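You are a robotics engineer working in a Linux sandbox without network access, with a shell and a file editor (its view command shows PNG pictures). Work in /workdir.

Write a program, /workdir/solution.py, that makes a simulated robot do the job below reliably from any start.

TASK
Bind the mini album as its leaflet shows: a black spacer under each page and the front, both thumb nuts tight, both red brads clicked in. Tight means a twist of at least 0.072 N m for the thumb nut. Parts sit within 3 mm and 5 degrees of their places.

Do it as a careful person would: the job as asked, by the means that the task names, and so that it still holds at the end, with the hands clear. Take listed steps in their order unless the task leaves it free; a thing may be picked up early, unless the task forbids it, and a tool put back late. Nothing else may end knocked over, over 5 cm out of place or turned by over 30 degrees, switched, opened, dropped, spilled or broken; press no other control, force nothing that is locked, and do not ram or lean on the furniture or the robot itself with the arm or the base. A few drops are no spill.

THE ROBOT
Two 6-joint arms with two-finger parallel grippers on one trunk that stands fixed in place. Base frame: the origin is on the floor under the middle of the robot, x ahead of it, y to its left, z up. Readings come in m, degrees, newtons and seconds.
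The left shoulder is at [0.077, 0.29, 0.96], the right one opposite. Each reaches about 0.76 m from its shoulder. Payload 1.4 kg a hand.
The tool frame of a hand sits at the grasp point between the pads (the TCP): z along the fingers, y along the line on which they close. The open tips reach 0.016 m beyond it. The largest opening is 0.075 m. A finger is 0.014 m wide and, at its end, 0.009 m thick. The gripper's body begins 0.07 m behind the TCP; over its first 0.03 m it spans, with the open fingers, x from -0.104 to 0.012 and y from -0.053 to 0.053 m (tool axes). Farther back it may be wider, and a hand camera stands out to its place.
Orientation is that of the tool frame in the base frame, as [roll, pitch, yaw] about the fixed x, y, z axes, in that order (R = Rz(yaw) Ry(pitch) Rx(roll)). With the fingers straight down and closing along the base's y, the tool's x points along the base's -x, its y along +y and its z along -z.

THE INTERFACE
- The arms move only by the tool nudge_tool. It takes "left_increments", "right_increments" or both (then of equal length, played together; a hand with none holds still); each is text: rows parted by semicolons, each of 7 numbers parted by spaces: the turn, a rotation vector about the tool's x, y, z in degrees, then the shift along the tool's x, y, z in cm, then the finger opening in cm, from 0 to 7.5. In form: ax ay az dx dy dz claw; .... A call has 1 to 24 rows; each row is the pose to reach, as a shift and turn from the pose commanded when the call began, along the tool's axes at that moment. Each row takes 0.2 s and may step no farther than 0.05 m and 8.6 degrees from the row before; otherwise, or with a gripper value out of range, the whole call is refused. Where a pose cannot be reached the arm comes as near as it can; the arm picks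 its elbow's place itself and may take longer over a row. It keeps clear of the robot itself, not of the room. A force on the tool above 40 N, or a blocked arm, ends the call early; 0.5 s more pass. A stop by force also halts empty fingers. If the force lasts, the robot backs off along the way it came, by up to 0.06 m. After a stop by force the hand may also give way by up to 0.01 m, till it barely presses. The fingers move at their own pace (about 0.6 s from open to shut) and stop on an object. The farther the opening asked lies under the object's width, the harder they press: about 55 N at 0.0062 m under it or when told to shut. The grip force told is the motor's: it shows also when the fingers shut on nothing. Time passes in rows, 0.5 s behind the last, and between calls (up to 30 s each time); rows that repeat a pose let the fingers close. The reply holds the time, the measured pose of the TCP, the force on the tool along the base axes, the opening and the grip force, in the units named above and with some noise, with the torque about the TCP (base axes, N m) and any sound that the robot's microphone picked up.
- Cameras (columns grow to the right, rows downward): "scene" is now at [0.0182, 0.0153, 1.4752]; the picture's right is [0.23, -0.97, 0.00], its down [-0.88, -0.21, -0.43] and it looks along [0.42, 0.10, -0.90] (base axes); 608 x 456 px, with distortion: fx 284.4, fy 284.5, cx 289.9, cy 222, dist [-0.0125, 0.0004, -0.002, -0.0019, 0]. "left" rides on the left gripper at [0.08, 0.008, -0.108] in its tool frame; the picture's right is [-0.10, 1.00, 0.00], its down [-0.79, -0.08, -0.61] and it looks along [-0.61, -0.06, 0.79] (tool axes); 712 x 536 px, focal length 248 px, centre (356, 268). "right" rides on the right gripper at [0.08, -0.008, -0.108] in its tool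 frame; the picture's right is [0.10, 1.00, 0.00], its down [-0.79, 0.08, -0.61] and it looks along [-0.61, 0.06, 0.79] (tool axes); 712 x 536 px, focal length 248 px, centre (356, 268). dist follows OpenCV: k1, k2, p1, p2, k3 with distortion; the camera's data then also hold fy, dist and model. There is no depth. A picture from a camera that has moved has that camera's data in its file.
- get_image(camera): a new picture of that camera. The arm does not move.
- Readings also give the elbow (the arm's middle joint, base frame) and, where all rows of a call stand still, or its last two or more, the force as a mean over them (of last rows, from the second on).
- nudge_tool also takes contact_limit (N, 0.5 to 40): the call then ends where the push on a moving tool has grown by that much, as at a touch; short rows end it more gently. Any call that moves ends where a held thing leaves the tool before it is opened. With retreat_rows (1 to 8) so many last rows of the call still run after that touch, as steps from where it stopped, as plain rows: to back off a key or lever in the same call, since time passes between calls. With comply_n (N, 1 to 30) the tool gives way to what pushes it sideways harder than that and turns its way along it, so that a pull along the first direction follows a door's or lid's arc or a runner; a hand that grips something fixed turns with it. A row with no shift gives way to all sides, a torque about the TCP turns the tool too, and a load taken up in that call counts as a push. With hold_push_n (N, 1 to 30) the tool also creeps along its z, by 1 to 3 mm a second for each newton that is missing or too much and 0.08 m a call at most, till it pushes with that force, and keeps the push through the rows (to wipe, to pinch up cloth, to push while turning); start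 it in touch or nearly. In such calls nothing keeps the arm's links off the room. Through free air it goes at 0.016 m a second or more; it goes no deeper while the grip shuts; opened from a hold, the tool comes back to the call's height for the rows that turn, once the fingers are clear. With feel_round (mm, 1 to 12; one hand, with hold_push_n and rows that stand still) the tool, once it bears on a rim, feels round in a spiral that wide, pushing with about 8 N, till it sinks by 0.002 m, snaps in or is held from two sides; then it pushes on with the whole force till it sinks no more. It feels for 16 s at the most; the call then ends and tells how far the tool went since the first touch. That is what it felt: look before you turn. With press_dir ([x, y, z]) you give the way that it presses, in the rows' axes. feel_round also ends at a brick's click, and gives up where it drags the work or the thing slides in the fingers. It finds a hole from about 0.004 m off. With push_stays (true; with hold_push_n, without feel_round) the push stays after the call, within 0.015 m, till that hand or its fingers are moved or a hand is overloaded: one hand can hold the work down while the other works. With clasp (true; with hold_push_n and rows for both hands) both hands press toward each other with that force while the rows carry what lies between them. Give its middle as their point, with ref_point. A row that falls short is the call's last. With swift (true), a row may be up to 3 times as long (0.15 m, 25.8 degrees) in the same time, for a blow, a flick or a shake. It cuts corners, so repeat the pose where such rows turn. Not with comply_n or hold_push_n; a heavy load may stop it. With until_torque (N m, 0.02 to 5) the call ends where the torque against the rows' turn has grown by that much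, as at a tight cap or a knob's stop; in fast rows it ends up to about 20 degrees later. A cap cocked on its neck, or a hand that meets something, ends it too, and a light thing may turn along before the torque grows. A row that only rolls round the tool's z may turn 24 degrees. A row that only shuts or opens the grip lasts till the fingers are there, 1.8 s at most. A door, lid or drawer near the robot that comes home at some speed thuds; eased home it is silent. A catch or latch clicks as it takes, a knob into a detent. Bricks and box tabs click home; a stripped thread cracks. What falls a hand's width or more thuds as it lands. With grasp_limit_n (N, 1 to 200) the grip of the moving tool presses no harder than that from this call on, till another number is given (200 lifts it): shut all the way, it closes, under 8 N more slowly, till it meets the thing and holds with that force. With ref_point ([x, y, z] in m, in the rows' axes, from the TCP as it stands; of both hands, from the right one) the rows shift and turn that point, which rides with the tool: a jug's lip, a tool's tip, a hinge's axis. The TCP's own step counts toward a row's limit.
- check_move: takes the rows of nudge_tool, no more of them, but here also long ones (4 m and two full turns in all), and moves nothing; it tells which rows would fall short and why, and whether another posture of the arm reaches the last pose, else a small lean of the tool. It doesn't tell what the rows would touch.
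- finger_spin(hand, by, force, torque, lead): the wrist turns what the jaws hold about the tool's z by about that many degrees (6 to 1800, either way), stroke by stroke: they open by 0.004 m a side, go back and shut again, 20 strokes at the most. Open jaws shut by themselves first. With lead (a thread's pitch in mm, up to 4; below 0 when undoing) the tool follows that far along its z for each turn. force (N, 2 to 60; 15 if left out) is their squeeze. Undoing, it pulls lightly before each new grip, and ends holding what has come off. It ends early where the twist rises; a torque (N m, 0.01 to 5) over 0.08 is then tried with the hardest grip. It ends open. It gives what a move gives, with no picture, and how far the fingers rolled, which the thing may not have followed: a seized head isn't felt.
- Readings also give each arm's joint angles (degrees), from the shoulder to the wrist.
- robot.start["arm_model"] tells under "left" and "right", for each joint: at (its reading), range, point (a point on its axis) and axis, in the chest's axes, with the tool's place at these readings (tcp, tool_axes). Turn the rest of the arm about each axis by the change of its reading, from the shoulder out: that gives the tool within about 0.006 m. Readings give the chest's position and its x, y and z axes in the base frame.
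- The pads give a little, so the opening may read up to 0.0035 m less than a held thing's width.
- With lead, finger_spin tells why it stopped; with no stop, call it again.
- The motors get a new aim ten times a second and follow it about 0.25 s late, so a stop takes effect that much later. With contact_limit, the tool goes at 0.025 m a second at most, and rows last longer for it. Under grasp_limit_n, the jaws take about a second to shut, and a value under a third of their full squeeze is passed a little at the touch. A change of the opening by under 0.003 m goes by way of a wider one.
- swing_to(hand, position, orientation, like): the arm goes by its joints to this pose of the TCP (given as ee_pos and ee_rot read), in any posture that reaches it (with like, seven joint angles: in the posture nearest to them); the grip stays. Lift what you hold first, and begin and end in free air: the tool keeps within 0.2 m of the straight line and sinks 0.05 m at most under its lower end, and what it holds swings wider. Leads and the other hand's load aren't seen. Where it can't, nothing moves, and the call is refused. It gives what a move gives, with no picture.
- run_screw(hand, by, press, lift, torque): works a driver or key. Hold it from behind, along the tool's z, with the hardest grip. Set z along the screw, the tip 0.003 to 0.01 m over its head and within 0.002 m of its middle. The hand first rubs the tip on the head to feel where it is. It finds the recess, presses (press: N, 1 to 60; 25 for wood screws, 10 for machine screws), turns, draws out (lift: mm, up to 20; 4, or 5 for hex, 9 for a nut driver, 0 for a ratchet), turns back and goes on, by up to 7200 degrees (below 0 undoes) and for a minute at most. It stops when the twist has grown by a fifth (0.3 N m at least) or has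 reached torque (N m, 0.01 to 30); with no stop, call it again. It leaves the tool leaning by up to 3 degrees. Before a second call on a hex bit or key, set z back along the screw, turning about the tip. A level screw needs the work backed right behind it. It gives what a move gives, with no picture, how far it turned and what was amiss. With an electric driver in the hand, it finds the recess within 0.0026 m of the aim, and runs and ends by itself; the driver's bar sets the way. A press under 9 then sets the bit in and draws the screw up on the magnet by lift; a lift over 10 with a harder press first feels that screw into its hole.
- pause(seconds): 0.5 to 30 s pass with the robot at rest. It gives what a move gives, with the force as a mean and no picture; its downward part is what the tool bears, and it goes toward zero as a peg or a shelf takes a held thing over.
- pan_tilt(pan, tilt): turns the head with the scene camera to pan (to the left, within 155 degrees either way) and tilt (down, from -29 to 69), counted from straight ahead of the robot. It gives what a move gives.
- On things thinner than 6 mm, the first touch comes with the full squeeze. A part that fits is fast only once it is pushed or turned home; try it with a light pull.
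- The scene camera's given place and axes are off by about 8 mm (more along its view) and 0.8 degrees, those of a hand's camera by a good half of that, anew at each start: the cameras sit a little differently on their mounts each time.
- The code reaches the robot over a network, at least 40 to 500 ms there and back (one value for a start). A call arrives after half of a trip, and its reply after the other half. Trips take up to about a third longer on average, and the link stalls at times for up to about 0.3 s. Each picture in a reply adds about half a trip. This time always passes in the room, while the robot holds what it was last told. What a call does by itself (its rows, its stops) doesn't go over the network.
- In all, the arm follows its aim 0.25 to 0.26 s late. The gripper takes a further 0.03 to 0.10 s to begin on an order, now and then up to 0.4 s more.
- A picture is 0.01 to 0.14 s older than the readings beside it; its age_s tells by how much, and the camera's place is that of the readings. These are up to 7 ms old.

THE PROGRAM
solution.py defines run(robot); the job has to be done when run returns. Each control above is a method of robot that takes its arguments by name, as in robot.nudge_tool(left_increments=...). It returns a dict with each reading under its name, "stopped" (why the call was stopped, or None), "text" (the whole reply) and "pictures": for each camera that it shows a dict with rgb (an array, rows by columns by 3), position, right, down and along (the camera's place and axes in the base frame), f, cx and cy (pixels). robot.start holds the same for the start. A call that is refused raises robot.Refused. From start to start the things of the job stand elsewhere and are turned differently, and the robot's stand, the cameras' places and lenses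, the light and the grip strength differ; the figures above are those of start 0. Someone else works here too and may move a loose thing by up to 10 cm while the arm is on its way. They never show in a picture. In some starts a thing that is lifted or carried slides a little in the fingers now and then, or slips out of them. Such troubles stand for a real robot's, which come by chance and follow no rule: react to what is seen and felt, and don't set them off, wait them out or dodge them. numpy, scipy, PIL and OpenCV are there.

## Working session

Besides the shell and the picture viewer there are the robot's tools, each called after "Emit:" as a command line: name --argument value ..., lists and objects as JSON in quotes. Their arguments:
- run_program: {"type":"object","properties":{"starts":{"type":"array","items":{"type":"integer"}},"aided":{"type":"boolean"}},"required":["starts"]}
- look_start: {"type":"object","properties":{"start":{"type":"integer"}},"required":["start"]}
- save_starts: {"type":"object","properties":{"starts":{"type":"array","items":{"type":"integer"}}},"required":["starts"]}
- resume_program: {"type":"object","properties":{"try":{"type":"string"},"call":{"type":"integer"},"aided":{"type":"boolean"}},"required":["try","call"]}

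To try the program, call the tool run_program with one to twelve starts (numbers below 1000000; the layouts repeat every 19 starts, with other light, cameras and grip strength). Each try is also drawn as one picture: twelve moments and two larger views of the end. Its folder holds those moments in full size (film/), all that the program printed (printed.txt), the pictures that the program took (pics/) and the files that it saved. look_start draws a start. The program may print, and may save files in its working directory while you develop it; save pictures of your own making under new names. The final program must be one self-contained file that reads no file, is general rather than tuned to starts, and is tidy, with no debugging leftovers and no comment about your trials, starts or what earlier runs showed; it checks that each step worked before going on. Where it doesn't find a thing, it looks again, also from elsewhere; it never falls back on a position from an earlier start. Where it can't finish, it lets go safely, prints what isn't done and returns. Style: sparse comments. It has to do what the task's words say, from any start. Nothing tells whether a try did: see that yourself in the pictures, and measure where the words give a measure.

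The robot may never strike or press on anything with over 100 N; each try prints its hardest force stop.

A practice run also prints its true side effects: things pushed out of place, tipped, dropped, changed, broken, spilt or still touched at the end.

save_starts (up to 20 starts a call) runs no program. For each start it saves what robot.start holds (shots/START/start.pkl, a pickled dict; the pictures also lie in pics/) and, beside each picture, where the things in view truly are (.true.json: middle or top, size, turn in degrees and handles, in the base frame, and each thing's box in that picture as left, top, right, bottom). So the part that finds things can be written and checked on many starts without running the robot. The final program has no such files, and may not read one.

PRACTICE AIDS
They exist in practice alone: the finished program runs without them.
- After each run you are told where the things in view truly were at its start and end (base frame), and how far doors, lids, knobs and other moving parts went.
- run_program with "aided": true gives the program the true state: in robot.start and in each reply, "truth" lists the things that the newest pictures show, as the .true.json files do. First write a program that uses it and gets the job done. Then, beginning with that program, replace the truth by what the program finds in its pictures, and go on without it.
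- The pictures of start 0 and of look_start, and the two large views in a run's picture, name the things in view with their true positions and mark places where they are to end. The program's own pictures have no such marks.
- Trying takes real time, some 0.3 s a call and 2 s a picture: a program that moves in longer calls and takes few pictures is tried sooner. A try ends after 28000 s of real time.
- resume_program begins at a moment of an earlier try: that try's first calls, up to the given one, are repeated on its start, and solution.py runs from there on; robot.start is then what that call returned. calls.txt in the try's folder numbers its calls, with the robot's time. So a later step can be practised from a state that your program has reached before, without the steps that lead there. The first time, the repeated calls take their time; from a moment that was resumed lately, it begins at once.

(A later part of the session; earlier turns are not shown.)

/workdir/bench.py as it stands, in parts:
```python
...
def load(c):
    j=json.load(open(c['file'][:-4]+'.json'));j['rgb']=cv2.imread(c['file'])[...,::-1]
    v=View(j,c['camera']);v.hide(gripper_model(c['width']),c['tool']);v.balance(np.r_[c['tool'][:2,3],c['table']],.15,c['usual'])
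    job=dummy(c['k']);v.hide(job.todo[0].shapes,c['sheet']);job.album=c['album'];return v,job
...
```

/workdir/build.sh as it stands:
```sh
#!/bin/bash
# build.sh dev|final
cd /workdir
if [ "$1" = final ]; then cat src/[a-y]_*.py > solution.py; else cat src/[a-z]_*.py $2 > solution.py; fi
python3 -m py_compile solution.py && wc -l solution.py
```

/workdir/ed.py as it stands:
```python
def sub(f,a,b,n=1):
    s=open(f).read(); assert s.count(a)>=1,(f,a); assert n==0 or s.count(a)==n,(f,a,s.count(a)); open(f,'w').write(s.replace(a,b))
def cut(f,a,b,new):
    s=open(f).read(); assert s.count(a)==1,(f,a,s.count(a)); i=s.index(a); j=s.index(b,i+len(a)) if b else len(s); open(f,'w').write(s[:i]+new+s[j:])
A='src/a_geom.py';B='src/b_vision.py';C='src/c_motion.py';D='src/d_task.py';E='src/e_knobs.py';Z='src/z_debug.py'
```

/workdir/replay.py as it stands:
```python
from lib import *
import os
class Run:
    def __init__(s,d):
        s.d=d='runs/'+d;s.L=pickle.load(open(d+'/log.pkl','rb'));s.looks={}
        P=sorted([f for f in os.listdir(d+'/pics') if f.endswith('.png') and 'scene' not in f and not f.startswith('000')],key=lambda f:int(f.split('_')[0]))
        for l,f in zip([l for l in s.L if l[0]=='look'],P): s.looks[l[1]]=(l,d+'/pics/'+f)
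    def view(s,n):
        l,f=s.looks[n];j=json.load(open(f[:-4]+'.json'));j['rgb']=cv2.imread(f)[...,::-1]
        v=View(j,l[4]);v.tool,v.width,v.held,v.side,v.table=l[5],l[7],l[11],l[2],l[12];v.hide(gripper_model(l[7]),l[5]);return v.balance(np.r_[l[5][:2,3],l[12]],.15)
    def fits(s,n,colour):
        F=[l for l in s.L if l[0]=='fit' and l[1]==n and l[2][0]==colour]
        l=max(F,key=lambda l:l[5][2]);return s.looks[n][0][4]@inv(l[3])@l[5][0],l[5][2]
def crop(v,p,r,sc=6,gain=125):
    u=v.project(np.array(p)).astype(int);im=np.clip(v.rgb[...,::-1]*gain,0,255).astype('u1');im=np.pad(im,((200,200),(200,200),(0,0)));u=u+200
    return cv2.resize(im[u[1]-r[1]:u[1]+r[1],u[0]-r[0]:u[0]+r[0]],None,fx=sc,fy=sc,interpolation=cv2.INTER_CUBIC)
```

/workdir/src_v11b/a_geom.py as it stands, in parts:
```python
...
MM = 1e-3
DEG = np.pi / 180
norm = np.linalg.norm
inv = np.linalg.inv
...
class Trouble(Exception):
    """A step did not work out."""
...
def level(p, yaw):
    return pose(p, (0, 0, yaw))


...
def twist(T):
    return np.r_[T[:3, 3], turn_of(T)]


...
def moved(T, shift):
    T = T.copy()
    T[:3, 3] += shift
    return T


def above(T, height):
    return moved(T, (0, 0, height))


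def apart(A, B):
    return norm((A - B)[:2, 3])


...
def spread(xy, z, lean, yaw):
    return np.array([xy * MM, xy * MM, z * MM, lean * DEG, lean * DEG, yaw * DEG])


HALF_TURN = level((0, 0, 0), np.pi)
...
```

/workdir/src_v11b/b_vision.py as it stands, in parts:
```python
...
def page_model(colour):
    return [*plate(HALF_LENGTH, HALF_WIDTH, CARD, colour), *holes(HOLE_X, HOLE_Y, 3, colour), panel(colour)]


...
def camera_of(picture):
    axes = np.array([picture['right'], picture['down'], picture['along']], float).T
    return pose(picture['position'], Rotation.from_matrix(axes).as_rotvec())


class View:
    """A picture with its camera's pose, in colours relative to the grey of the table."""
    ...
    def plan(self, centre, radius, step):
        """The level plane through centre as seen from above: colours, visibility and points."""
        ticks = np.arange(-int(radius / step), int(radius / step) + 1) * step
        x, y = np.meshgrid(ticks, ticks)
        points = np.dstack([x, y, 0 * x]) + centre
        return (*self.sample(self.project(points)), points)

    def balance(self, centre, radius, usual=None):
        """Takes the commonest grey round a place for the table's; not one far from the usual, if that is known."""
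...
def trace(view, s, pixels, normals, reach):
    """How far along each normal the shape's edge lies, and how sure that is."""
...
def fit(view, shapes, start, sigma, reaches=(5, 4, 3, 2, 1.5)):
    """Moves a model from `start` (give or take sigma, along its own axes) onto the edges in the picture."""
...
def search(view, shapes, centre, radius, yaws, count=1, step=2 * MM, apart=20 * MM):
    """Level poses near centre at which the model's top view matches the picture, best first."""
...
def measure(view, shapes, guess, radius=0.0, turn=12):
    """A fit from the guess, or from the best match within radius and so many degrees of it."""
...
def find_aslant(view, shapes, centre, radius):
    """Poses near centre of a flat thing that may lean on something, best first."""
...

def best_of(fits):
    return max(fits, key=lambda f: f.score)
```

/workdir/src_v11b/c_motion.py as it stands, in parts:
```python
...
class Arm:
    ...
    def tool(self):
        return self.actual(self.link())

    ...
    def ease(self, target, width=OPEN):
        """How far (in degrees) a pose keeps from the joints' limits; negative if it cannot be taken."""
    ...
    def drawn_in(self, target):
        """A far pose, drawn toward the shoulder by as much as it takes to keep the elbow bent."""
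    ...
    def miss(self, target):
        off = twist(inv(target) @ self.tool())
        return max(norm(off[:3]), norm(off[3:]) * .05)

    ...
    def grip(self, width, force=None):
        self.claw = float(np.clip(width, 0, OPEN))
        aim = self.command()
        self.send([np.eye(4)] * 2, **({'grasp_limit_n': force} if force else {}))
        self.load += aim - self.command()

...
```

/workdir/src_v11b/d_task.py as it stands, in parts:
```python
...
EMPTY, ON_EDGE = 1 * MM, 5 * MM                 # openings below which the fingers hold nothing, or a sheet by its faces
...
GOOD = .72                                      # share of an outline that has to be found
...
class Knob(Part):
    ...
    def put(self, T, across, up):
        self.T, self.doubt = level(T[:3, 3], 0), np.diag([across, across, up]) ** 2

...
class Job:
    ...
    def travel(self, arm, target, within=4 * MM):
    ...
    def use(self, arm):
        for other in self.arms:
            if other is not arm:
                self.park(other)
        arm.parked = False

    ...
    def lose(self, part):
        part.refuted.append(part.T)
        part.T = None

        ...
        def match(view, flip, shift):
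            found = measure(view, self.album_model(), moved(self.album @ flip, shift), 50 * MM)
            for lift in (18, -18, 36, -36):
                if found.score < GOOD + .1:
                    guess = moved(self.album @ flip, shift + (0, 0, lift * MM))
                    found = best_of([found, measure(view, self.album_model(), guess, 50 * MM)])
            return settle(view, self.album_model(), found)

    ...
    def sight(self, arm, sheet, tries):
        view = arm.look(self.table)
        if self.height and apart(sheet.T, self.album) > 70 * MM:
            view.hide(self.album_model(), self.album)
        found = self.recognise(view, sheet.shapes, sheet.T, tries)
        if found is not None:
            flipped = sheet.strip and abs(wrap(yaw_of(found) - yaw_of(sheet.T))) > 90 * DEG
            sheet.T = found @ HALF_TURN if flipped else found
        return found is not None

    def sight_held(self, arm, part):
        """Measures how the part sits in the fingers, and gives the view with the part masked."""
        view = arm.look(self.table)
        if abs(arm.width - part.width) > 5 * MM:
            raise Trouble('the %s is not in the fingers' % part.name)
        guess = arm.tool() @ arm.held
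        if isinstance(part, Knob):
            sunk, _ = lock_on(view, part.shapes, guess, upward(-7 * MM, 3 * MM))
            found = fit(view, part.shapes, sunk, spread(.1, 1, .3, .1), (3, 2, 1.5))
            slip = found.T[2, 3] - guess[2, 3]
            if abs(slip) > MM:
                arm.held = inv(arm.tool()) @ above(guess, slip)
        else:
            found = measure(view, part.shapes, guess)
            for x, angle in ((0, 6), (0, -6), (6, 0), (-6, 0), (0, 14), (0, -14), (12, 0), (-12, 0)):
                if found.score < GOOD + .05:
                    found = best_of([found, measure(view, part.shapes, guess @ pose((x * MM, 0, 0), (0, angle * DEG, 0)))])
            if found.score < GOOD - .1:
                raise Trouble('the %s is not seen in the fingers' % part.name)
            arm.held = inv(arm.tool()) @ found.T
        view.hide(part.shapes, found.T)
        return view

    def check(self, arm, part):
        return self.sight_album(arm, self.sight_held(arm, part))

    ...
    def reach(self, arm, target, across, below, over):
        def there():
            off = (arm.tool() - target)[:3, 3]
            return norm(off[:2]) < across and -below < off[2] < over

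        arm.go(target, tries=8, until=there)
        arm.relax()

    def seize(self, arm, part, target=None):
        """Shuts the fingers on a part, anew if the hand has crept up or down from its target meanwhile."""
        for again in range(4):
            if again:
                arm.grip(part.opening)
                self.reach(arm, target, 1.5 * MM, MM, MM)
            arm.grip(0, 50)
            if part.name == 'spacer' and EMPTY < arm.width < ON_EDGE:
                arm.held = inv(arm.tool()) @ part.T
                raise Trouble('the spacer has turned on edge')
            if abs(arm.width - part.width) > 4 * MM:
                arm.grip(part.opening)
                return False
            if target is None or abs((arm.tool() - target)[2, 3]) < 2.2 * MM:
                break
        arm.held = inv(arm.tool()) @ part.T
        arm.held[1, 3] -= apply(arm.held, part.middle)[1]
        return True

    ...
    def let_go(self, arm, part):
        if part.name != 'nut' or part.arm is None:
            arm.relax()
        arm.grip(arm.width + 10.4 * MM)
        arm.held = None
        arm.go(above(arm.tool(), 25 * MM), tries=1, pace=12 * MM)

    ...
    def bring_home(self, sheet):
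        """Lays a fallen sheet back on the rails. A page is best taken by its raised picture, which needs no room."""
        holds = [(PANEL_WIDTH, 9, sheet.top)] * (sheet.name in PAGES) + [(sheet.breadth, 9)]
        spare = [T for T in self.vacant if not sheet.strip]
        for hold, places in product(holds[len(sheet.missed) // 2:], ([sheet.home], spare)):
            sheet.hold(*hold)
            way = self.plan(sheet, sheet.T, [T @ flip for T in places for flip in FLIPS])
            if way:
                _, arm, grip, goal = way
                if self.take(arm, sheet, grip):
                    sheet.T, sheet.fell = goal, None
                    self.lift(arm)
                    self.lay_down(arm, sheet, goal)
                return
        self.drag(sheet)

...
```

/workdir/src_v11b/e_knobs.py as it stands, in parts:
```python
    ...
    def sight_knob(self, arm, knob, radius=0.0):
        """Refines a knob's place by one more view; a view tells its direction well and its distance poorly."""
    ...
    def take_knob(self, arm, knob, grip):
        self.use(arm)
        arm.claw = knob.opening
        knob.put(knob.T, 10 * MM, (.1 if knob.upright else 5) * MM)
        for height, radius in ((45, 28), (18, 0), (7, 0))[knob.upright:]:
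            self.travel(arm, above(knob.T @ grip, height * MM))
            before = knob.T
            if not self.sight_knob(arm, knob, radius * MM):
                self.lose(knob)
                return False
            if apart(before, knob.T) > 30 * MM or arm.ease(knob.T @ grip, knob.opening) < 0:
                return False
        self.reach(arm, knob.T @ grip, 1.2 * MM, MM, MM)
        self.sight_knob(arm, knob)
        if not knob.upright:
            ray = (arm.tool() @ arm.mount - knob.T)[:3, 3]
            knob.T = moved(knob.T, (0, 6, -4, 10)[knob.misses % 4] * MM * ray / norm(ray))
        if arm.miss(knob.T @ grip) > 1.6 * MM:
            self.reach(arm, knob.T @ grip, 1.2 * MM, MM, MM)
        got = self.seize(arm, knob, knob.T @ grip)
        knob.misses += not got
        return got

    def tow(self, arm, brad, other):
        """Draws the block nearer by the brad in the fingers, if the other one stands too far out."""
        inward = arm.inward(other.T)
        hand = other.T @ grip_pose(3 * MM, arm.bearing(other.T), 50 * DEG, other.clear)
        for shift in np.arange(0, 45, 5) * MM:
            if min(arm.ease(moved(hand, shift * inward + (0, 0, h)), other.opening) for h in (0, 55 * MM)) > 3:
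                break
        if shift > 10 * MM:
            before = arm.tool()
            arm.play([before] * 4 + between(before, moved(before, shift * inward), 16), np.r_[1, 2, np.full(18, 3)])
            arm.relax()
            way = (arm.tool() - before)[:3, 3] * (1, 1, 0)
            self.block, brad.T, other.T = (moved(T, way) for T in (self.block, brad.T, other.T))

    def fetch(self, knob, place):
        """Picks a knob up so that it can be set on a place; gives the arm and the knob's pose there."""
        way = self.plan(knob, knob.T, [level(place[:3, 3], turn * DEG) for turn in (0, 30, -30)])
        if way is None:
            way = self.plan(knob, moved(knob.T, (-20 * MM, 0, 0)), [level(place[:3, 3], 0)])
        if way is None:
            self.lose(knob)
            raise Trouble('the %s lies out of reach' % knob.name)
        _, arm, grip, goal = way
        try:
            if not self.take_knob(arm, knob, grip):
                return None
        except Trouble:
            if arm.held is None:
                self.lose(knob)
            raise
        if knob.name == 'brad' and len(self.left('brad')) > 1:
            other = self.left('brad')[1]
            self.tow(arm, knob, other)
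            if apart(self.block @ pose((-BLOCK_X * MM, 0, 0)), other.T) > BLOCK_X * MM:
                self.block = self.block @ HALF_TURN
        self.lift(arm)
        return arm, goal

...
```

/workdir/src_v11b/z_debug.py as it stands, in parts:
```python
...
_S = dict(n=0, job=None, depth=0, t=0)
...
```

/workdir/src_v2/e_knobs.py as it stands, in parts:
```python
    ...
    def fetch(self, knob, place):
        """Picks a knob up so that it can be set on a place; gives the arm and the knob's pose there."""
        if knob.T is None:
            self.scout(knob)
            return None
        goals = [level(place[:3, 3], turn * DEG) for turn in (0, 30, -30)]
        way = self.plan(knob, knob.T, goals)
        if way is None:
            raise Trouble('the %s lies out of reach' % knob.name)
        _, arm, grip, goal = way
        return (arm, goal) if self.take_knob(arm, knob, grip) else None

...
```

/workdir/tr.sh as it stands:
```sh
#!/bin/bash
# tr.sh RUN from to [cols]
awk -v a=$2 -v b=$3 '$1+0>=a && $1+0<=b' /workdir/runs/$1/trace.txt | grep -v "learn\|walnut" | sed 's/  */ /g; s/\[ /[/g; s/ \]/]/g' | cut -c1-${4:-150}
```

View /workdir/v/a.png

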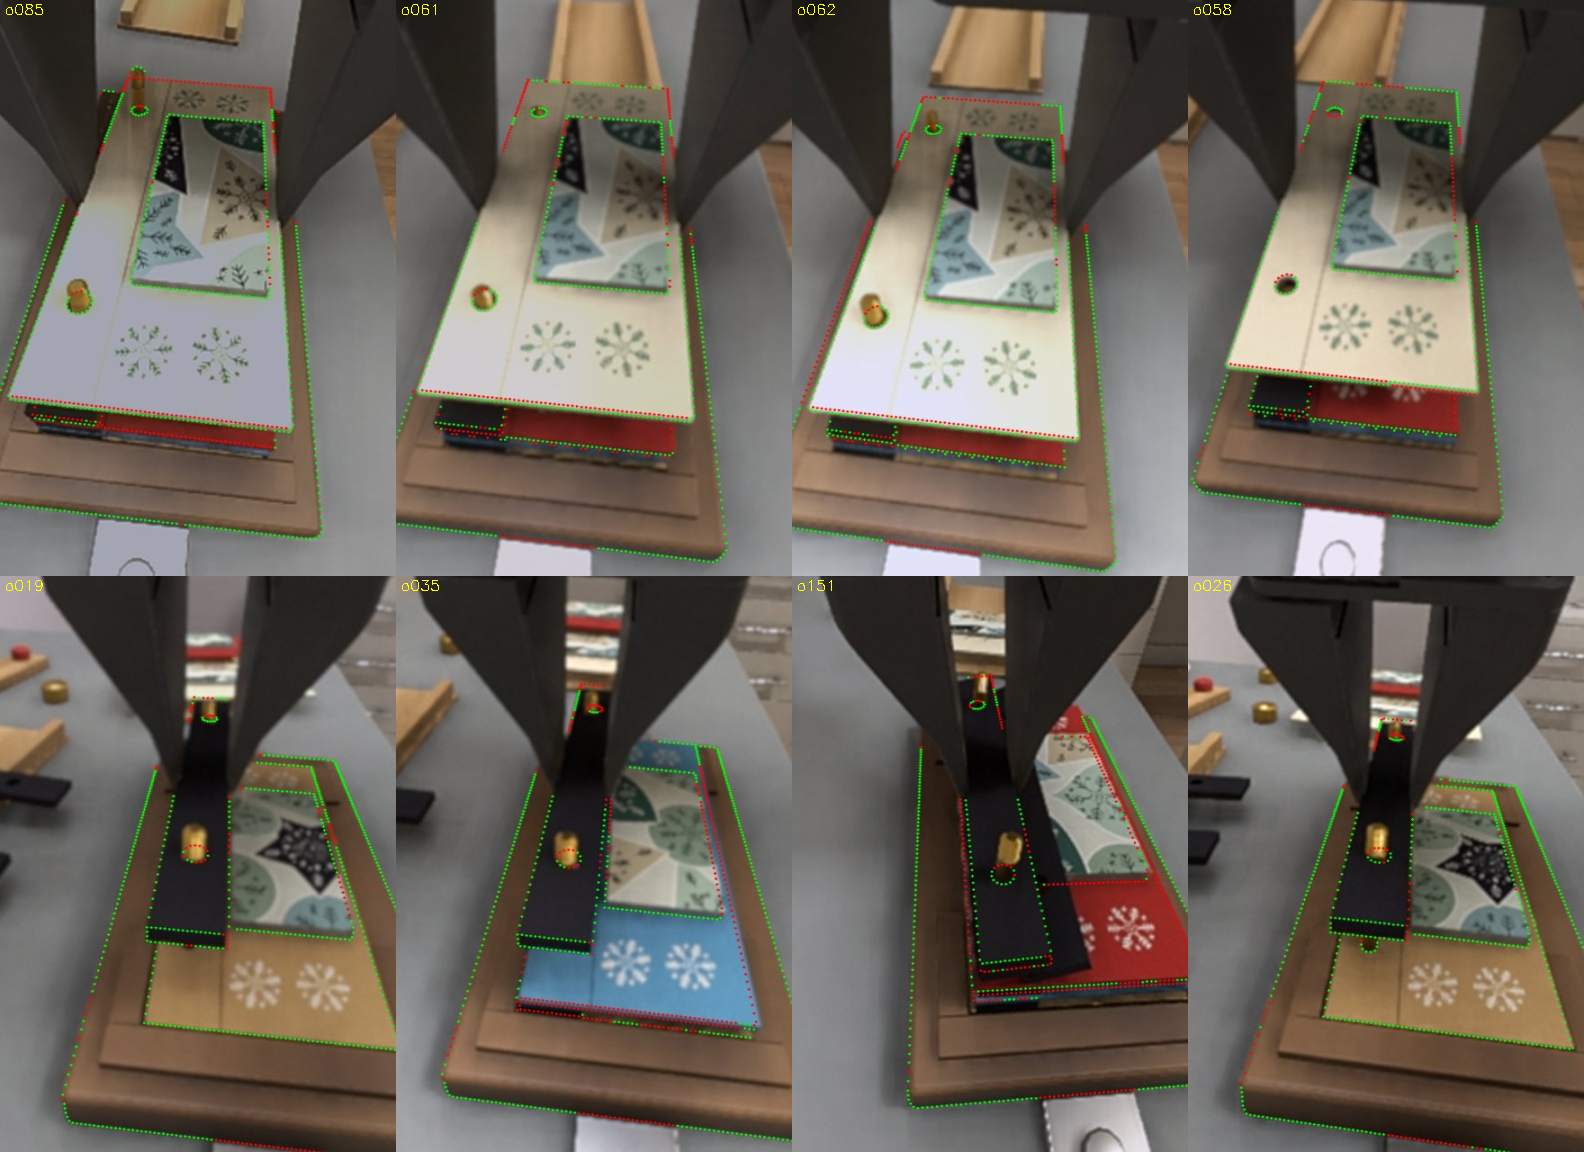

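```bash
cd /workdir && cat > an103.py <<'E'
import glob,re,sys
from collections import defaultdict
D=defaultdict(list)
for f in sorted(glob.glob('runs/0%s_*/trace.txt'%sys.argv[1])):
    L=open(f).read().split('\n'); last=None; wal=None; part=''
    for l in L:
        m=re.search(r'==== (\w+) call',l)
        if m: part=m[1]
        m=re.search(r'o(\d+) (\w+) ([\d.]+) (\d+) ',l)
        if m and m[2]!='walnut': last=(m[2],float(m[3]),int(m[4]),m[1])
        if m and m[2]=='walnut': D['walnut',part].append((float(m[3]),f[5:17].rstrip('/'),m[1],m[4]))
        for key in ('sight ->','seated','sight_knob','knob_height'):
            if key in l and last and 'False' not in l: D[key,part].append((last[1],f[5:17].rstrip('/'),last[3])); last=None
for k,v in sorted(D.items()):
    v.sort(); n=len(v); print(k,n,'pct',[v[int(p*n)][0] for p in (.01,.05,.2,.5)],v[:3])
E
python3 an103.py "0?[0-9]" >/dev/null; python3 an103.py "2[0379]"; grep -c "sight -> False" runs/02[0379]*/trace.txt | grep -v ":0"; grep -c "sight_knob -> False" runs/02[0379]*/trace.txt | grep -v ":0"; grep -h "TROUBLE" runs/02[0379]*/trace.txt | grep -E " (bind|screw_on|click_in|calibrate) " | sed 's/^ *[0-9]* *//' | cut -c1-120 | sort | uniq -c
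```

```text
('knob_height', 'brad') 26 pct [0.44, 0.48, 0.59, 0.68] [(0.44, '020_start51', '173'), (0.48, '023_start88', '163'), (0.52, '023_start79', '154')]
('knob_height', 'nut') 771 pct [0.62, 0.73, 0.86, 0.93] [(0.46, '023_start79', '140'), (0.54, '023_start79', '116'), (0.58, '023_start79', '139')]
('seated', 'blue') 38 pct [0.48, 0.82, 0.88, 0.93] [(0.48, '020_start55', '088'), (0.82, '020_start47', '029'), (0.86, '020_start52', '029')]
('seated', 'cream') 37 pct [0.76, 0.77, 0.83, 0.89] [(0.76, '020_start49', '062'), (0.77, '027_start114', '066'), (0.8, '020_start51', '066')]
('seated', 'front') 35 pct [0.9, 0.9, 0.93, 0.93] [(0.9, '020_start47', '101'), (0.9, '023_start80', '103'), (0.91, '020_start45', '116')]
('seated', 'green') 37 pct [0.85, 0.86, 0.9, 0.93] [(0.85, '023_start85', '086'), (0.86, '023_start86', '126'), (0.88, '020_start53', '083')]
('seated', 'red') 36 pct [0.81, 0.82, 0.85, 0.89] [(0.81, '020_start49', '046'), (0.82, '020_start51', '048'), (0.82, '023_start82', '047')]
('seated', 'spacer') 184 pct [0.49, 0.8, 0.83, 0.87] [(0.42, '020_start55', '127'), (0.49, '020_start55', '065'), (0.74, '023_start78', '024')]
('sight ->', 'blue') 82 pct [0.87, 0.94, 0.96, 0.99] [(0.87, '020_start53', '024'), (0.91, '020_start45', '027'), (0.92, '020_start51', '025')]
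('sight ->', 'cream') 74 pct [0.8, 0.86, 0.91, 0.96] [(0.8, '023_start79', '058'), (0.8, '027_start114', '060'), (0.85, '020_start46', '057')]
('sight ->', 'front') 74 pct [0.94, 0.95, 0.96, 0.97] [(0.94, '020_start51', '098'), (0.94, '020_start51', '099'), (0.95, '020_start47', '094')]
('sight ->', 'green') 160 pct [0.85, 0.88, 0.92, 0.97] [(0.84, '020_start45', '092'), (0.85, '023_start87', '076'), (0.86, '020_start45', '091')]
('sight ->', 'red') 94 pct [0.83, 0.85, 0.94, 0.97] [(0.83, '027_start114', '040'), (0.84, '020_start46', '041'), (0.84, '023_start79', '041')]
('sight ->', 'spacer') 453 pct [0.86, 0.9, 0.97, 0.99] [(0.84, '020_start50', '103'), (0.85, '020_start50', '123'), (0.86, '020_start50', '106')]
('sight_knob', 'brad') 272 pct [0.94, 1.0, 1.0, 1.0] [(0.9, '020_start49', '147'), (0.91, '020_start44', '169'), (0.94, '020_start44', '168')]
('sight_knob', 'nut') 496 pct [0.83, 0.89, 0.95, 0.98] [(0.79, '020_start47', '110'), (0.8, '020_start45', '146'), (0.8, '020_start49', '128')]
('walnut', '') 418 pct [0.93, 0.95, 0.96, 0.98] [(0.9, '023_start86', '006', '424'), (0.9, '027_start86', '006', '433'), (0.91, '020_start44', '009', '687')]
('walnut', 'blue') 278 pct [0.35, 0.44, 0.87, 0.93] [(0.0, '027_start114', '025', '110'), (0.34, '020_start55', '080', '329'), (0.35, '020_start55', '081', '266')]
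('walnut', 'brad') 282 pct [0.77, 0.81, 0.86, 0.91] [(0.76, '027_start114', '165', '960'), (0.77, '023_start79', '163', '674'), (0.77, '027_start67', '164', '1015')]
('walnut', 'cream') 242 pct [0.61, 0.73, 0.82, 0.9] [(0.58, '027_start67', '063', '273'), (0.6, '027_start114', '062', '253'), (0.61, '027_start114', '063', '295')]
('walnut', 'front') 196 pct [0.68, 0.78, 0.86, 0.92] [(0.64, '029_start126', '098', '280'), (0.68, '020_start51', '103', '302'), (0.72, '020_start48', '102', '199')]
('walnut', 'green') 220 pct [0.69, 0.78, 0.85, 0.92] [(0.63, '020_start49', '079', '239'), (0.64, '020_start45', '097', '234'), (0.69, '023_start80', '080', '321')]
('walnut', 'nut') 1358 pct [0.78, 0.82, 0.88, 0.92] [(0.72, '020_start47', '110', '655'), (0.74, '020_start47', '107', '556'), (0.74, '020_start47', '109', '648')]
('walnut', 'red') 527 pct [0.4, 0.49, 0.54, 0.64] [(0.26, '020_start55', '337', '321'), (0.3, '020_start55', '285', '359'), (0.31, '020_start55', '284', '282')]
('walnut', 'spacer') 1294 pct [0.64, 0.76, 0.83, 0.88] [(0.48, '020_start55', '116', '537'), (0.48, '020_start55', '117', '663'), (0.5, '020_start55', '118', '632')]
runs/020_start44/trace.txt:1
runs/023_start86/trace.txt:1
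runs/020_start51/trace.txt:1
runs/023_start67/trace.txt:1
runs/023_start81/trace.txt:1
runs/023_start87/trace.txt:1
runs/029_start126/trace.txt:1
     11 bind TROUBLE something is in the way of the fingers
      5 bind TROUBLE the cream lies out of reach
      1 bind TROUBLE the left arm was stopped: stopped in row 12 (left hand): the held thing left the tool; the commanded pose i
      1 bind TROUBLE the left arm was stopped: stopped in row 4 (left hand): the held thing left the tool; the commanded pose is
      1 bind TROUBLE the left arm was stopped: stopped in row 5 (left hand): the arm was blocked (hand on something outside); th
      1 bind TROUBLE the left arm was stopped: stopped in row 5 (left hand): the force on the tool passed its limit at 42 N (the
      1 bind TROUBLE the left arm was stopped: stopped in row 5 (left hand): the held thing left the tool; the commanded pose is
      1 bind TROUBLE the left arm was stopped: stopped in row 6 (left hand): the force on the tool passed its limit at 40 N (the
      1 bind TROUBLE the left arm was stopped: stopped in row 9 (left hand): the held thing left the tool; the commanded pose is
      7 bind TROUBLE the red does not go down the posts
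      1 bind TROUBLE the right arm falls short of a pose
      1 bind TROUBLE the right arm was stopped: stopped in row 10 (right hand): the held thing left the tool; the commanded pose
      1 bind TROUBLE the right arm was stopped: stopped in row 11 (right hand): the held thing left the tool; the commanded pose
      1 bind TROUBLE the right arm was stopped: stopped in row 14 (right hand): the held thing left the tool; the commanded pose
      1 bind TROUBLE the right arm was stopped: stopped in row 2 (right hand): the force on the tool passed its limit at 40 N (t
      1 bind TROUBLE the spacer does not go down the posts
      3 click_in TROUBLE a pose is out of reach
```

```bash
cd /workdir && cp -r src src_v11c && cat > p15.py <<'E'
from ed import *
sub(D,"""            if found.score < GOOD - .1:
                raise Trouble('the %s is not seen in the fingers' % part.name)
""","""            as_expected = np.all(abs(twist(inv(guess) @ found.T)) < spread(4, 4, 4, 4))
            if found.score < GOOD - (.25 if as_expected else .1):
                raise Trouble('the %s is not seen in the fingers' % part.name)
""")
sub(D,"""            arm.grip(0, 50)
            if part.name == 'spacer' and EMPTY < arm.width < ON_EDGE:
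""","""            arm.grip(part.width - 5.5 * MM if wary else 0, 50)
            if wary and abs(arm.width - part.width) < 4 * MM:
                arm.grip(0)
            if part.name == 'spacer' and EMPTY < arm.width < ON_EDGE:
""")
sub(D,"""anew if the hand has crept up or down from its target meanwhile.\"\"\"
""","""anew if the hand has crept up or down from its target meanwhile.\"\"\"
        wary = isinstance(part, Sheet) and target is None       # a poor grip, shut all the way, would turn a sheet over
""")
E
python3 p15.py; grep -n "def take_knob" -A24 src/e_knobs.py | head -3; cat > an104.py <<'E'
import glob,re,sys
from collections import defaultdict
D=defaultdict(list)
for f in sorted(glob.glob('runs/02[0379]_*/trace.txt')):
    n=int(f.split('start')[1].split('/')[0]); txt=open(f).read()
    if 'STOPPED' in txt: continue
    part=''; k=0; seen=set()
    for l in txt.split('\n'):
        m=re.search(r'==== (\w+) call',l)
        if m: part=m[1]; first=True
        m=re.search(r'plan -> (None|\w+ (?:w\d+ )?cost (\d+) (\w+) grip .* tilt (-?\d+))',l)
        if m and first: D[n%19,part].append(-1 if m[1]=='None' else int(m[2])); first=False
for lay in range(19):
    print(lay,' | '.join('%s %s'%(p,(sorted(D[lay,p])[-3:] if -1 not in D[lay,p] else sorted(D[lay,p]))) for p in ('spacer','blue','red','cream','green','front','nut','brad') if D[lay,p]))
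E
python3 an104.py
```

```text
41:    def take_knob(self, arm, knob, grip):
42-        self.use(arm)
43-        arm.claw = knob.opening
0 spacer [13, 13, 13] | blue [36] | red [13] | cream [14] | green [-1, 33] | front [5] | nut [18, 19, 32] | brad [26, 26]
1 spacer [13, 13, 14] | blue [13] | red [11] | cream [7] | green [-1, 12] | front [8] | nut [20, 24, 26] | brad [24, 26]
2 spacer [12, 12, 13] | blue [11, 11] | red [9, 10] | cream [7, 7] | green [-1, -1, -1, 7, 7] | front [6, 7] | nut [23, 28, 29] | brad [26, 27, 28]
3 spacer [14, 14, 15] | blue [13, 14] | red [10, 10] | cream [7, 13] | green [-1, -1, -1, 11, 11] | front [6, 7] | nut [20, 30, 31] | brad [28, 29, 30]
4 spacer [13, 14, 16] | blue [8] | red [10] | cream [7] | green [-1, 7] | front [7] | nut [19, 19, 34] | brad [26, 27]
5 spacer [13, 13, 15] | blue [9] | red [10] | cream [7] | green [-1, 6] | front [6] | nut [19, 20, 32] | brad [30, 32]
6 spacer [13, 14, 14] | blue [17] | red [9] | cream [6] | green [-1, 14] | front [6] | nut [18, 25, 26] | brad [20, 25]
7 spacer [13, 13, 16] | blue [34] | red [9] | cream [6] | green [-1, 40] | front [12] | nut [18, 18, 24] | brad [28, 34]
8 spacer [13, 13, 19] | blue [20] | red [9] | cream [6] | green [-1, 14] | front [6] | nut [17, 20, 30] | brad [27, 30]
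9 spacer [14, 16, 16] | blue [27, 27] | red [10, 15] | cream [7, 7] | green [-1, -1, 19, 21] | front [6, 6] | nut [25, 26, 27] | brad [27, 29, 29]
10 spacer [15, 15, 17] | blue [17, 18, 19] | red [15, 15, 15] | cream [6, 6, 6] | green [-1, -1, -1, -1, -1, -1, 13, 13, 13, 13] | front [5, 5, 6] | nut [27, 28, 29] | brad [25, 25, 26]
11 spacer [13, 13, 13] | blue [38, 41, 45] | red [11, 11, 12] | cream [7, 8, 8] | green [-1, -1, -1, -1, -1, 19, 43, 44, 44] | front [6, 6, 12] | nut [27, 28, 28] | brad [-1, -1, -1, 32, 32, 33, 33, 34, 35]
12 spacer [14, 15, 15] | blue [16, 19, 20] | red [18, 18] | cream [7, 13] | green [-1, -1, 14, 16] | front [6] | nut [16, 17, 30] | brad [22, 24]
13 
14 spacer [13, 14, 14] | blue [24] | red [15] | cream [7] | green [-1, 14] | front [6] | nut [18, 18, 26] | brad [31, 33]
15 spacer [16, 17, 28] | blue [19, 19] | red [17, 17] | cream [7, 8] | green [-1, -1, 13, 14] | front [6, 7] | nut [22, 27, 28] | brad [25, 28, 30]
16 spacer [13, 14, 14] | blue [18] | red [11] | cream [6] | green [-1, -1, 12] | front [6] | nut [17, 17, 23] | brad [26, 26]
17 spacer [10, 10, 11] | blue [17] | red [9] | cream [6] | green [-1, -1, 19] | front [6] | nut [18, 21, 30] | brad [27, 28]
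18 spacer [14, 14, 15] | blue [9] | red [13] | cream [9] | green [-1, -1, 8] | front [7] | nut [19, 19, 29] | brad [32, 33]
```

```bash
cd /workdir && cat > p16.py <<'E'
from ed import *
cut(E,"        for height, radius in ((45, 28), (18, 0), (7, 0))[knob.upright:]:","    def tow(","""
        def hand(height=0):
            return arm.drawn_in(above(knob.T @ grip, height * MM))

        for height, radius in ((45, 28), (18, 0), (7, 0))[knob.upright:]:
            self.travel(arm, hand(height))
            before = knob.T
            if not self.sight_knob(arm, knob, radius * MM):
                self.lose(knob)
                return False
            if apart(before, knob.T) > 30 * MM or apart(hand(), knob.T @ grip) > 5 * MM or arm.ease(hand(), knob.opening) < 0:
                return False
        self.reach(arm, hand(), 1.2 * MM, MM, MM)
        self.sight_knob(arm, knob)
        if not knob.upright:
            ray = (arm.tool() @ arm.mount - knob.T)[:3, 3]
            knob.T = moved(knob.T, (0, 6, -4, 10)[knob.misses % 4] * MM * ray / norm(ray))
        if arm.miss(hand()) > 1.6 * MM:
            self.reach(arm, hand(), 1.2 * MM, MM, MM)
        got = self.seize(arm, knob, hand())
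        knob.misses += not got
        return got

""")
sub(E,"""        way = self.plan(knob, knob.T, [level(place[:3, 3], turn * DEG) for turn in (0, 30, -30)])
        if way is None:
            way = self.plan(knob, moved(knob.T, (-20 * MM, 0, 0)), [level(place[:3, 3], 0)])
""","""        goals = [level(place[:3, 3], turn * DEG) for turn in (0, 30, -30)]
        way = self.plan(knob, knob.T, goals) or self.plan(knob, moved(knob.T, (-25 * MM, 0, 0)), goals)
""")
E
python3 p16.py; sed -n 38,70p src/e_knobs.py; ls shots/11 shots/11/pics; python3 -c "
import json;j=json.load(open('/workdir/shots/11/pics/000_scene.true.json'));print(type(j), (j['things'] if isinstance(j,dict) else j)[1])"; head -40 scenes.py
```

```text
        knob.T, knob.doubt = moved(knob.T, gain @ (found.T - knob.T)[:3, 3]), doubt - gain @ doubt
        return True

    def take_knob(self, arm, knob, grip):
        self.use(arm)
        arm.claw = knob.opening
        knob.put(knob.T, 10 * MM, (.1 if knob.upright else 5) * MM)

        def hand(height=0):
            return arm.drawn_in(above(knob.T @ grip, height * MM))

        for height, radius in ((45, 28), (18, 0), (7, 0))[knob.upright:]:
            self.travel(arm, hand(height))
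            before = knob.T
            if not self.sight_knob(arm, knob, radius * MM):
                self.lose(knob)
                return False
            if apart(before, knob.T) > 30 * MM or apart(hand(), knob.T @ grip) > 5 * MM or arm.ease(hand(), knob.opening) < 0:
                return False
        self.reach(arm, hand(), 1.2 * MM, MM, MM)
        self.sight_knob(arm, knob)
        if not knob.upright:
            ray = (arm.tool() @ arm.mount - knob.T)[:3, 3]
            knob.T = moved(knob.T, (0, 6, -4, 10)[knob.misses % 4] * MM * ray / norm(ray))
        if arm.miss(hand()) > 1.6 * MM:
            self.reach(arm, hand(), 1.2 * MM, MM, MM)
        got = self.seize(arm, knob, hand())
        knob.misses += not got
        return got

    def tow(self, arm, brad, other):
        """Draws the block nearer by the brad in the fingers, if the other one stands too far out."""
        inward = arm.inward(other.T)
shots/11:
pics
start.pkl

shots/11/pics:
000_left.json
000_left.png
000_left.true.json
000_right.json
000_right.png
000_right.true.json
000_scene.json
000_scene.png
000_scene.true.json
<class 'dict'> {'name': 'album page', 'centre': [0.252, 0.111, 0.761], 'size': [0.125, 0.058, 0.006], 'yaw': -153.0, 'tilt': 0, 'foot_top_z': [0.758, 0.764], 'box': [235, 234, 273, 282]}
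from lib import *
import os
class Fake:
    def __init__(s,start,pic): s.start=start; s.pic=pic
    def get_image(s,camera): return dict(pictures=dict(scene=s.pic))
def truth(layout):
    out={}
    for f in glob.glob('/workdir/shots/%d/**/*.true.json'%layout,recursive=True):
        d=json.load(open(f))
        for t in (d if isinstance(d,list) else d.get('things',d)): out[(t['name'],tuple(t['centre']))]=t
    return list(out.values())
def scenes():
    for d in sorted(glob.glob('/workdir/runs/0*_start*')):
        if int(d.split('/')[-1][:3])<7: continue
        n=int(d.split('start')[1]); F=sorted(f for f in glob.glob(d+'/pics/*scene.png') if '000_' not in f)
        if not F: continue
        j=json.load(open(F[0][:-4]+'.json')); j['rgb']=cv2.imread(F[0])[...,::-1]
        job=Job(Fake(pickle.load(open('/workdir/shots/%d/start.pkl'%(n%19),'rb')),j))
        for a in job.arms:
            a.parked=True; a.q=a.solve(a.chest @ hand_pose((.25, .37 if a.side == 'left' else -.37, .04), 0))
        yield d.split('/')[-1],n,job
```

```bash
cd /workdir && cat > p17.py <<'E'
from ed import *
sub(E,"""    def take_knob(self, arm, knob, grip):
        self.use(arm)
        arm.claw = knob.opening
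        knob.put(knob.T, 10 * MM, (.1 if knob.upright else 5) * MM)

        def hand(height=0):
            return arm.drawn_in(above(knob.T @ grip, height * MM))

""","""    def take_knob(self, arm, knob, grip, short):
        \"\"\"Closes in on a knob and grips it, at most so much short of its middle.\"\"\"
        def hand(height=0):
            return arm.drawn_in(above(knob.T @ grip, height * MM))

        self.use(arm)
        arm.claw = knob.opening
        knob.put(knob.T, 10 * MM, (.1 if knob.upright else 5) * MM)
""")
sub(E,"apart(hand(), knob.T @ grip) > 5 * MM","apart(hand(), knob.T @ grip) > short")
cut(E,"        way = self.plan(knob, knob.T, goals) or","        _, arm, grip, goal = way","""        for short in np.array([0, 4, 8, 16, 32]) * MM:
            way = self.plan(knob, moved(knob.T, (-short, 0, 0)), goals)
            if way:
                break
        else:
            self.lose(knob)
            raise Trouble('the %s lies out of reach' % knob.name)
""")
sub(E,"self.take_knob(arm, knob, grip):","self.take_knob(arm, knob, grip, min(short, 4 * MM) + MM):")
E
python3 p17.py; cat > an105.py <<'E'
import glob,re,numpy as np
# parts that were found far from where the overview saw them
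for f in sorted(glob.glob('runs/0[12]*/trace.txt')):
    txt=open(f).read()
    if 'find_album ->' not in txt or 'DROP' in txt: continue
    L=txt.split('\n'); P=[]
    for l in L:
        m=re.match(r'^      (\w+) \[\s*(\S+)\s+(\S+)\s+(\S+)\s*\] yaw',l)
        if m: P.append((m[1],np.array([float(m[2]),float(m[3])])))
    part=None; done=set()
    for l in L:
        if 'STOPPED' in l: break
        m=re.search(r'==== (\w+) call',l)
        if m: part=m[1]; new=True
        m=re.search(r'(sight|sight_knob) -> True \[\s*(\S+)\s+(\S+)\s+(\S+)\s*\]',l)
        if m and new and part!='green':
            new=False; p=np.array([float(m[2]),float(m[3])]); d=[np.linalg.norm(p-q) for n,q in P if n==part]
            if d and min(d)>18 and np.linalg.norm(p-(380,-26))>70 and not (part=='brad' and min(d)<50): print(f[5:17],l.split()[0],part,p,round(min(d)))
        if 'sight -> False' in l or 'sight_knob -> False' in l: print(f[5:17],l.split()[0],part,'False')
E
python3 an105.py | tail -40
```

```text
014_start0/t 77 nut [565.6 -48.6] 135
015_start0/t 70 nut False
015_start14/ 96 nut False
015_start5/t 213 nut False
015_start5/t 225 nut [506.5 -57.1] 186
015_start7/t 60 nut False
015_start7/t 67 nut [ 602.9 -123.4] 126
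015_start9/t 193 nut False
015_start9/t 203 nut [395.   58.2] 230
015_start9/t 212 nut [391.2  51. ] 229
015_start9/t 216 nut False
016_start0/t 73 nut False
016_start0/t 77 nut [ 690.4 -128.8] 24
016_start0/t 80 nut [ 688.1 -131.3] 21
016_start0/t 83 nut False
016_start0/t 94 nut [ 692.2 -128.7] 26
016_start0/t 97 nut False
016_start1/t 203 nut False
016_start1/t 248 nut False
017_start19/ 1018 nut [445.7  21.6] 129
017_start24/ 963 nut False
017_start24/ 975 nut [ 623.9 -100.2] 60
017_start24/ 980 nut [ 624.2 -100.8] 60
017_start29/ 1269 nut False
017_start29/ 1278 nut [ 619.1 -141.4] 41
017_start30/ 1285 brad False
018_start35/ 825 nut False
018_start35/ 834 nut [588.5 -13.6] 68
018_start35/ 856 nut [588.9 -15.1] 66
018_start35/ 881 nut [589.3 -15.4] 66
018_start35/ 908 nut [589.8 -14.7] 67
018_start35/ 935 nut [590.4 -15.9] 65
018_start35/ 953 nut [589.7 -15.5] 66
018_start35/ 1721 brad False
018_start38/ 729 nut [ 674.3 -141.4] 142
023_start86/ 822 spacer False
023_start87/ 581 nut False
023_start87/ 595 nut [606.8 -29. ] 32
029_start126 868 nut False
029_start126 876 nut [480.8 -81. ] 96
```

```bash
cd /workdir && ./tr.sh 029_start126 860 935 170 | grep -v "TRUE\|lock" | head -60; grep -A16 "find_album ->" runs/029_start126/trace.txt | grep "nut\|brad\|album"
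```

```text
 860 play -> None off [-0.61 -0.46 -0.37] [-0.12 -0.14 1.17] F [1.2, 0.9, 0.1] M [0.08, 0.04, 0.26] w 16.4 f 4.0 
 860 turn -> 1.16 a 18 sum 2222 head -57.8 g 39.4
 861 play -> None off [-0.02 -0.29 0.47] [0.04 0.13 -0.11] F [-1.6, -2.1, -0.1] M [0.06, -0.01, 0.06] w 16.4 f 1.3 
 862 grip -> w 26.5 f 0.1
 864 go -> [358. 5. 861.] x1 off [2.04 0.76 1.76] [0.22 -0.29 -0.41] F [-1.0, 0.6, -0.6] w 26.5
 864 o127 brass 0.94 36 [-0.09 0.13 0.05 -0.06 -0.05 -0.] 
 864 knob_height -> 2.05 hand [2.49 3. 31.65] head -58
 864 screw_on ==== nut call 454
 864 plan -> nut w18 cost 17 right grip [-3. -2. 20.] tilt 25
 867 go -> [571. -61. 865.] x1 off [0.59 -0.66 0.87] [0.42 0.04 -0.12] F [-8.0, -3.8, -1.4] w 36.6
 868 go -> [571. -61. 835.] x1 off [-1.45 1.37 -2.] [-0.3 0.21 0.3] F [-1.9, -0.8, 0.4] w 36.6
 868 o128 brass 0.29 31 [1.69 -1.7 -3.13 -0. 0. 0.] (3 fits)
 868 sight_knob -> False [602.3 -40.6 770.4] yaw 0.0 lean 0.0 sd [10. 10. 5.]
 868 find nut
 870 go -> [569. -59. 865.] x1 off [0.15 -0.05 2.45] [0.03 -0.1 -0.12] F [-2.1, -0.6, -0.7] w 74.9
 872 go -> [521. -79. 930.] x1 off [-0.13 -1.47 -3.3] [-0.16 0.37 0.] F [4.7, 2.1, 1.0] w 74.9
 872 o129 brass 0.95 39 [0.58 -0.62 -1.04 0.02 0. 0.05] (4 fits)
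 872 find -> [480.9 -81.2 769.3] yaw 0.0 lean 0.0
 872 screw_on ==== nut call 460
 872 plan -> nut w18 cost 12 right grip [-1. -1. 20.] tilt 15
 874 go -> [480. -82. 865.] x1 off [-1.24 2.13 -2.06] [0.28 -0.07 -0.] F [-4.9, -3.6, -0.3] w 36.3
 876 go -> [480. -82. 834.] x1 off [0.85 1.5 3.45] [0.23 -0.4 0.23] F [7.5, 4.4, 0.7] w 36.3
 876 o130 brass 0.97 36 [-0.48 -0.25 -8.85 -0. 0. 0.] (3 fits)
 876 sight_knob -> True [480.8 -81. 770.] yaw 0.0 lean 0.0 sd [1.52 0.98 2.33]
 878 go -> [480. -82. 808.] x2 off [-0.26 1.19 -0.32] [-0.06 -0.01 -0.28] F [-2.1, -0.7, -1.0] w 36.3
 878 o131 brass 0.9 39 [-0.41 -0.48 -1.05 -0.01 -0. -0.] (3 fits)
 878 sight_knob -> True [480.4 -80.5 768.7] yaw 0.0 lean 0.0 sd [1.12 0.73 1.48]
 880 go -> [479. -81. 796.] x1 off [-0.1 -0.03 2.81] [0.23 -0.39 0.33] F [-2.2, -0.1, 3.1] w 36.3
 880 o132 brass 0.98 40 [-0.47 0.56 -1.74 -0.01 0. 0.] (3 fits)
 880 sight_knob -> True [480. -80.7 768.4] yaw 0.0 lean 0.0 sd [0.97 0.65 1.16]
 882 go -> [479. -81. 788.] x1 off [-0.12 -0.7 -0.07] [-0.14 -0.03 -0.09] F [-0.9, 0.5, 0.0] w 36.3
 882 o133 brass 1.0 42 [0.65 0.54 -10.69 -0.01 0. 0.] (3 fits)
 882 sight_knob -> True [479.6 -80.9 768.6] yaw 0.0 lean 0.0 sd [0.89 0.6 0.97]
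 883 grip -> w 16.1 f 50.3
 885 go -> [479. -82. 799.] x1 off [2.58 0.64 0.29] [0.05 0.13 -0.18] F [-0.7, 0.3, -1.7] w 16.1
 887 go -> [481. -81. 865.] x1 off [0.54 -0.92 0.08] [-0.08 0.19 -0.1] F [0.5, -0.2, -1.7] w 16.1
 889 go -> [375. -54. 865.] x1 off [-1.95 0.67 -0.75] [0.24 -0.34 -0.11] F [2.0, 2.4, -0.4] w 16.1
 890 go -> [375. -54. 846.] x1 off [-0.53 -0.14 -0.47] [-0.2 0.03 -0.01] F [0.0, 0.3, 0.6] w 16.1
 890 o134 brass 0.91 22 [-0. -0.01 -0.77 0.01 -0. 0.] 
 890 check -> [-24.44 -26.93 13.03] rz 825.2
 892 go -> [375. -54. 837.] x1 off [0.57 0.1 0.51] [0.04 0.19 0.17] F [0.0, -0.4, -0.8] w 16.1
 892 o135 brass 0.81 21 [-0.01 -0. -0.39 0.01 -0.03 0.] 
 892 check -> [-23.06 -27.03 3.53] rz 815.8
 894 play -> None off [0.93 -0.55 0.71] [-0.03 0.07 -0.08] F [0.5, 1.6, 3.8] M [-0.13, -0.04, 0.01] w 16.1 f 1.0 
 897 grip -> w 26.4 f 0.0
 899 go -> [376. -56. 860.] x2 off [0.56 -0.74 -0.4] [0.18 -0.18 -0.13] F [0.8, 0.7, -1.0] w 26.4
 899 screw_on ==== nut call 482
 899 plan -> nut w18 cost 16 right grip [0. -0. 19.] tilt 0
 900 go -> [376. -56. 865.] x1 off [0.34 0.45 -0.41] [0.14 -0.06 0.02] F [-1.1, -1.5, -1.5] w 36.4
 904 go -> [377. -55. 865.] x1 off [-1.82 0.73 -3.48] [-0.05 0.48 0.] F [0.4, 1.0, 0.5] w 36.4
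 905 go -> [377. -55. 853.] x1 off [0.52 0.11 3.07] [0.28 0.01 0.36] F [-0.8, -1.1, 0.5] w 36.4
 905 o136 brass 0.95 37 [1.17 -0.81 -0.01 0.01 0.01 0.] 
 905 sight_knob -> True [376.7 -54.4 815.7] yaw 0.0 lean 0.0 sd [0.33 0.32 0.1]
 907 go -> [377. -54. 842.] x1 off [-0.26 -1.65 -0.24] [-0.06 -0.31 -0.55] F [0.5, 1.0, 1.3] w 36.4
 907 o137 brass 1.0 39 [0.65 -0.52 -0.01 0.01 0. -0.] 
 907 sight_knob -> True [376.7 -54.3 815.7] yaw 0.0 lean 0.0 sd [0.32 0.31 0.1]
 909 go -> [377. -54. 835.] x1 off [-0.39 -0.82 0.07] [-0.22 0.06 0.13] F [-3.2, -3.1, 0.0] w 36.4
 909 o138 brass 0.98 41 [-0.34 0.1 -0. 0.01 0. 0.] 
 909 sight_knob -> True [376.3 -54.2 815.7] yaw 0.0 lean 0.0 sd [0.33 0.31 0.1]
 911 grip -> w 16.1 f 50.2
    4  find_album -> [370.3 -37.6 784.7] yaw -45.3 lean 0.0
      nut [ 663.5 -145.6  770.2] yaw 0.0 lean 0.0
      nut [574.3 -59.2 770.4] yaw 0.0 lean 0.0
      brad [606.3 -21.5 780.3] yaw 0.0 lean 0.0
      brad [637.4 -60.7 780.3] yaw 0.0 lean 0.0
```

```bash
cd /workdir && cat > an106.py <<'E'
from replay import *
import re
def pscore(v,shapes,T): 
    f=fit(v,shapes[-1:],T,spread(.5,.5,.5,.5),(2,1.5)); return round(f.score,2)
out=[]
for n in (212,230,245,253,259,272,277,292,318):
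    f='runs/028_start128/pics/%03d_right.png'%n; j=json.load(open(f[:-4]+'.json')); j['rgb']=cv2.imread(f)[...,::-1]
    v=View(j,camera_of(j)).balance(np.array([.5,-.13,.745]),.15); M=page_model('cream')
    P=find_aslant(v,M,np.array([.5,-.13,.76]),.1)
    print(n,[(pscore(v,M,T),round(measure(v,M,T).score,2)) for T in P[:1]])
from collections import defaultdict
D=defaultdict(list)
for run in ('027_start114','023_start79','025_start100','025_start102','025_start96','025_start98','020_start46','020_start49'):
    R=Run(run); last=None
    for l in open('runs/%s/trace.txt'%run):
        m=re.search(r'o(\d+) (blue|red|cream|green) ',l)
        if m: last=m
        if 'sight -> True' in l and last:
            n=int(last[1])
            if n in R.looks:
                v=R.view(n); T,_=R.fits(n,last[2]); D[last[2]].append(pscore(v,page_model(last[2]),T))
        if '->' in l and 'learn' not in l: last=None
for k in D: print(k,len(D[k]),sorted(D[k])[:8])
E
python3 an106.py
```

```text
212 [(np.float64(0.83), np.float64(0.92))]
230 [(np.float64(0.59), np.float64(0.9))]
245 [(np.float64(0.0), np.float64(0.67))]
253 [(np.float64(0.01), np.float64(0.67))]
259 [(np.float64(0.0), np.float64(0.77))]
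272 [(np.float64(0.0), np.float64(0.73))]
277 [(np.float64(0.0), np.float64(0.75))]
292 [(np.float64(0.0), np.float64(0.77))]
318 [(np.float64(0.0), np.float64(0.79))]
blue 20 [np.float64(0.89), np.float64(0.92), np.float64(0.95), np.float64(0.96), np.float64(0.97), np.float64(0.97), np.float64(0.97), np.float64(0.97)]
red 16 [np.float64(0.97), np.float64(0.99), np.float64(0.99), np.float64(0.99), np.float64(1.0), np.float64(1.0), np.float64(1.0), np.float64(1.0)]
cream 28 [np.float64(0.56), np.float64(0.61), np.float64(0.65), np.float64(0.72), np.float64(0.73), np.float64(0.79), np.float64(0.83), np.float64(0.84)]
green 52 [np.float64(0.79), np.float64(0.88), np.float64(0.88), np.float64(0.92), np.float64(0.93), np.float64(0.93), np.float64(0.94), np.float64(0.94)]
```

```bash
cd /workdir && cat > p18.py <<'E'
from ed import *
sub(B,"""def best_of(fits):""","""def face_up(view, shapes, T):
    \"\"\"Whether a page's raised picture shows; true of things that have none.\"\"\"
    marks = [s for s in shapes if s.colour == 'photo']
    return not marks or fit(view, marks, T, spread(.5, .5, .5, .5), (2, 1.5)).score > .2


def best_of(fits):""")
sub(D,"""            sheet.T = found @ HALF_TURN if flipped else found
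""","""            sheet.T = found @ HALF_TURN if flipped else found
            if not face_up(view, sheet.shapes, found):
                raise Trouble('the %s lies face down' % sheet.name)
""")
E
python3 p18.py; cat > x8.py <<'E'

def _patch(job, start):
    _S['cap'] = 1200
    fit0 = job.fit_part
    def fit_part(part):
        if not job.done and len(job.todo) > 10:
            t = job.todo; job.todo = [t[0], t[1], t[2], t[7], t[12], t[13]]
        fit0(part)
    job.fit_part = fit_part
    def click_in(brad):
        seat = job.album @ job.seat(brad)
        got = job.fetch(brad, seat)
        if not got: return False
        arm, goal = got
        job.travel(arm, above(goal, 14 * MM) @ inv(arm.held)); job.check(arm, brad)
        job.let_go(arm, brad); return True
    job.click_in = click_in
E
./build.sh dev x8.py
```

```text
2141 solution.py
```

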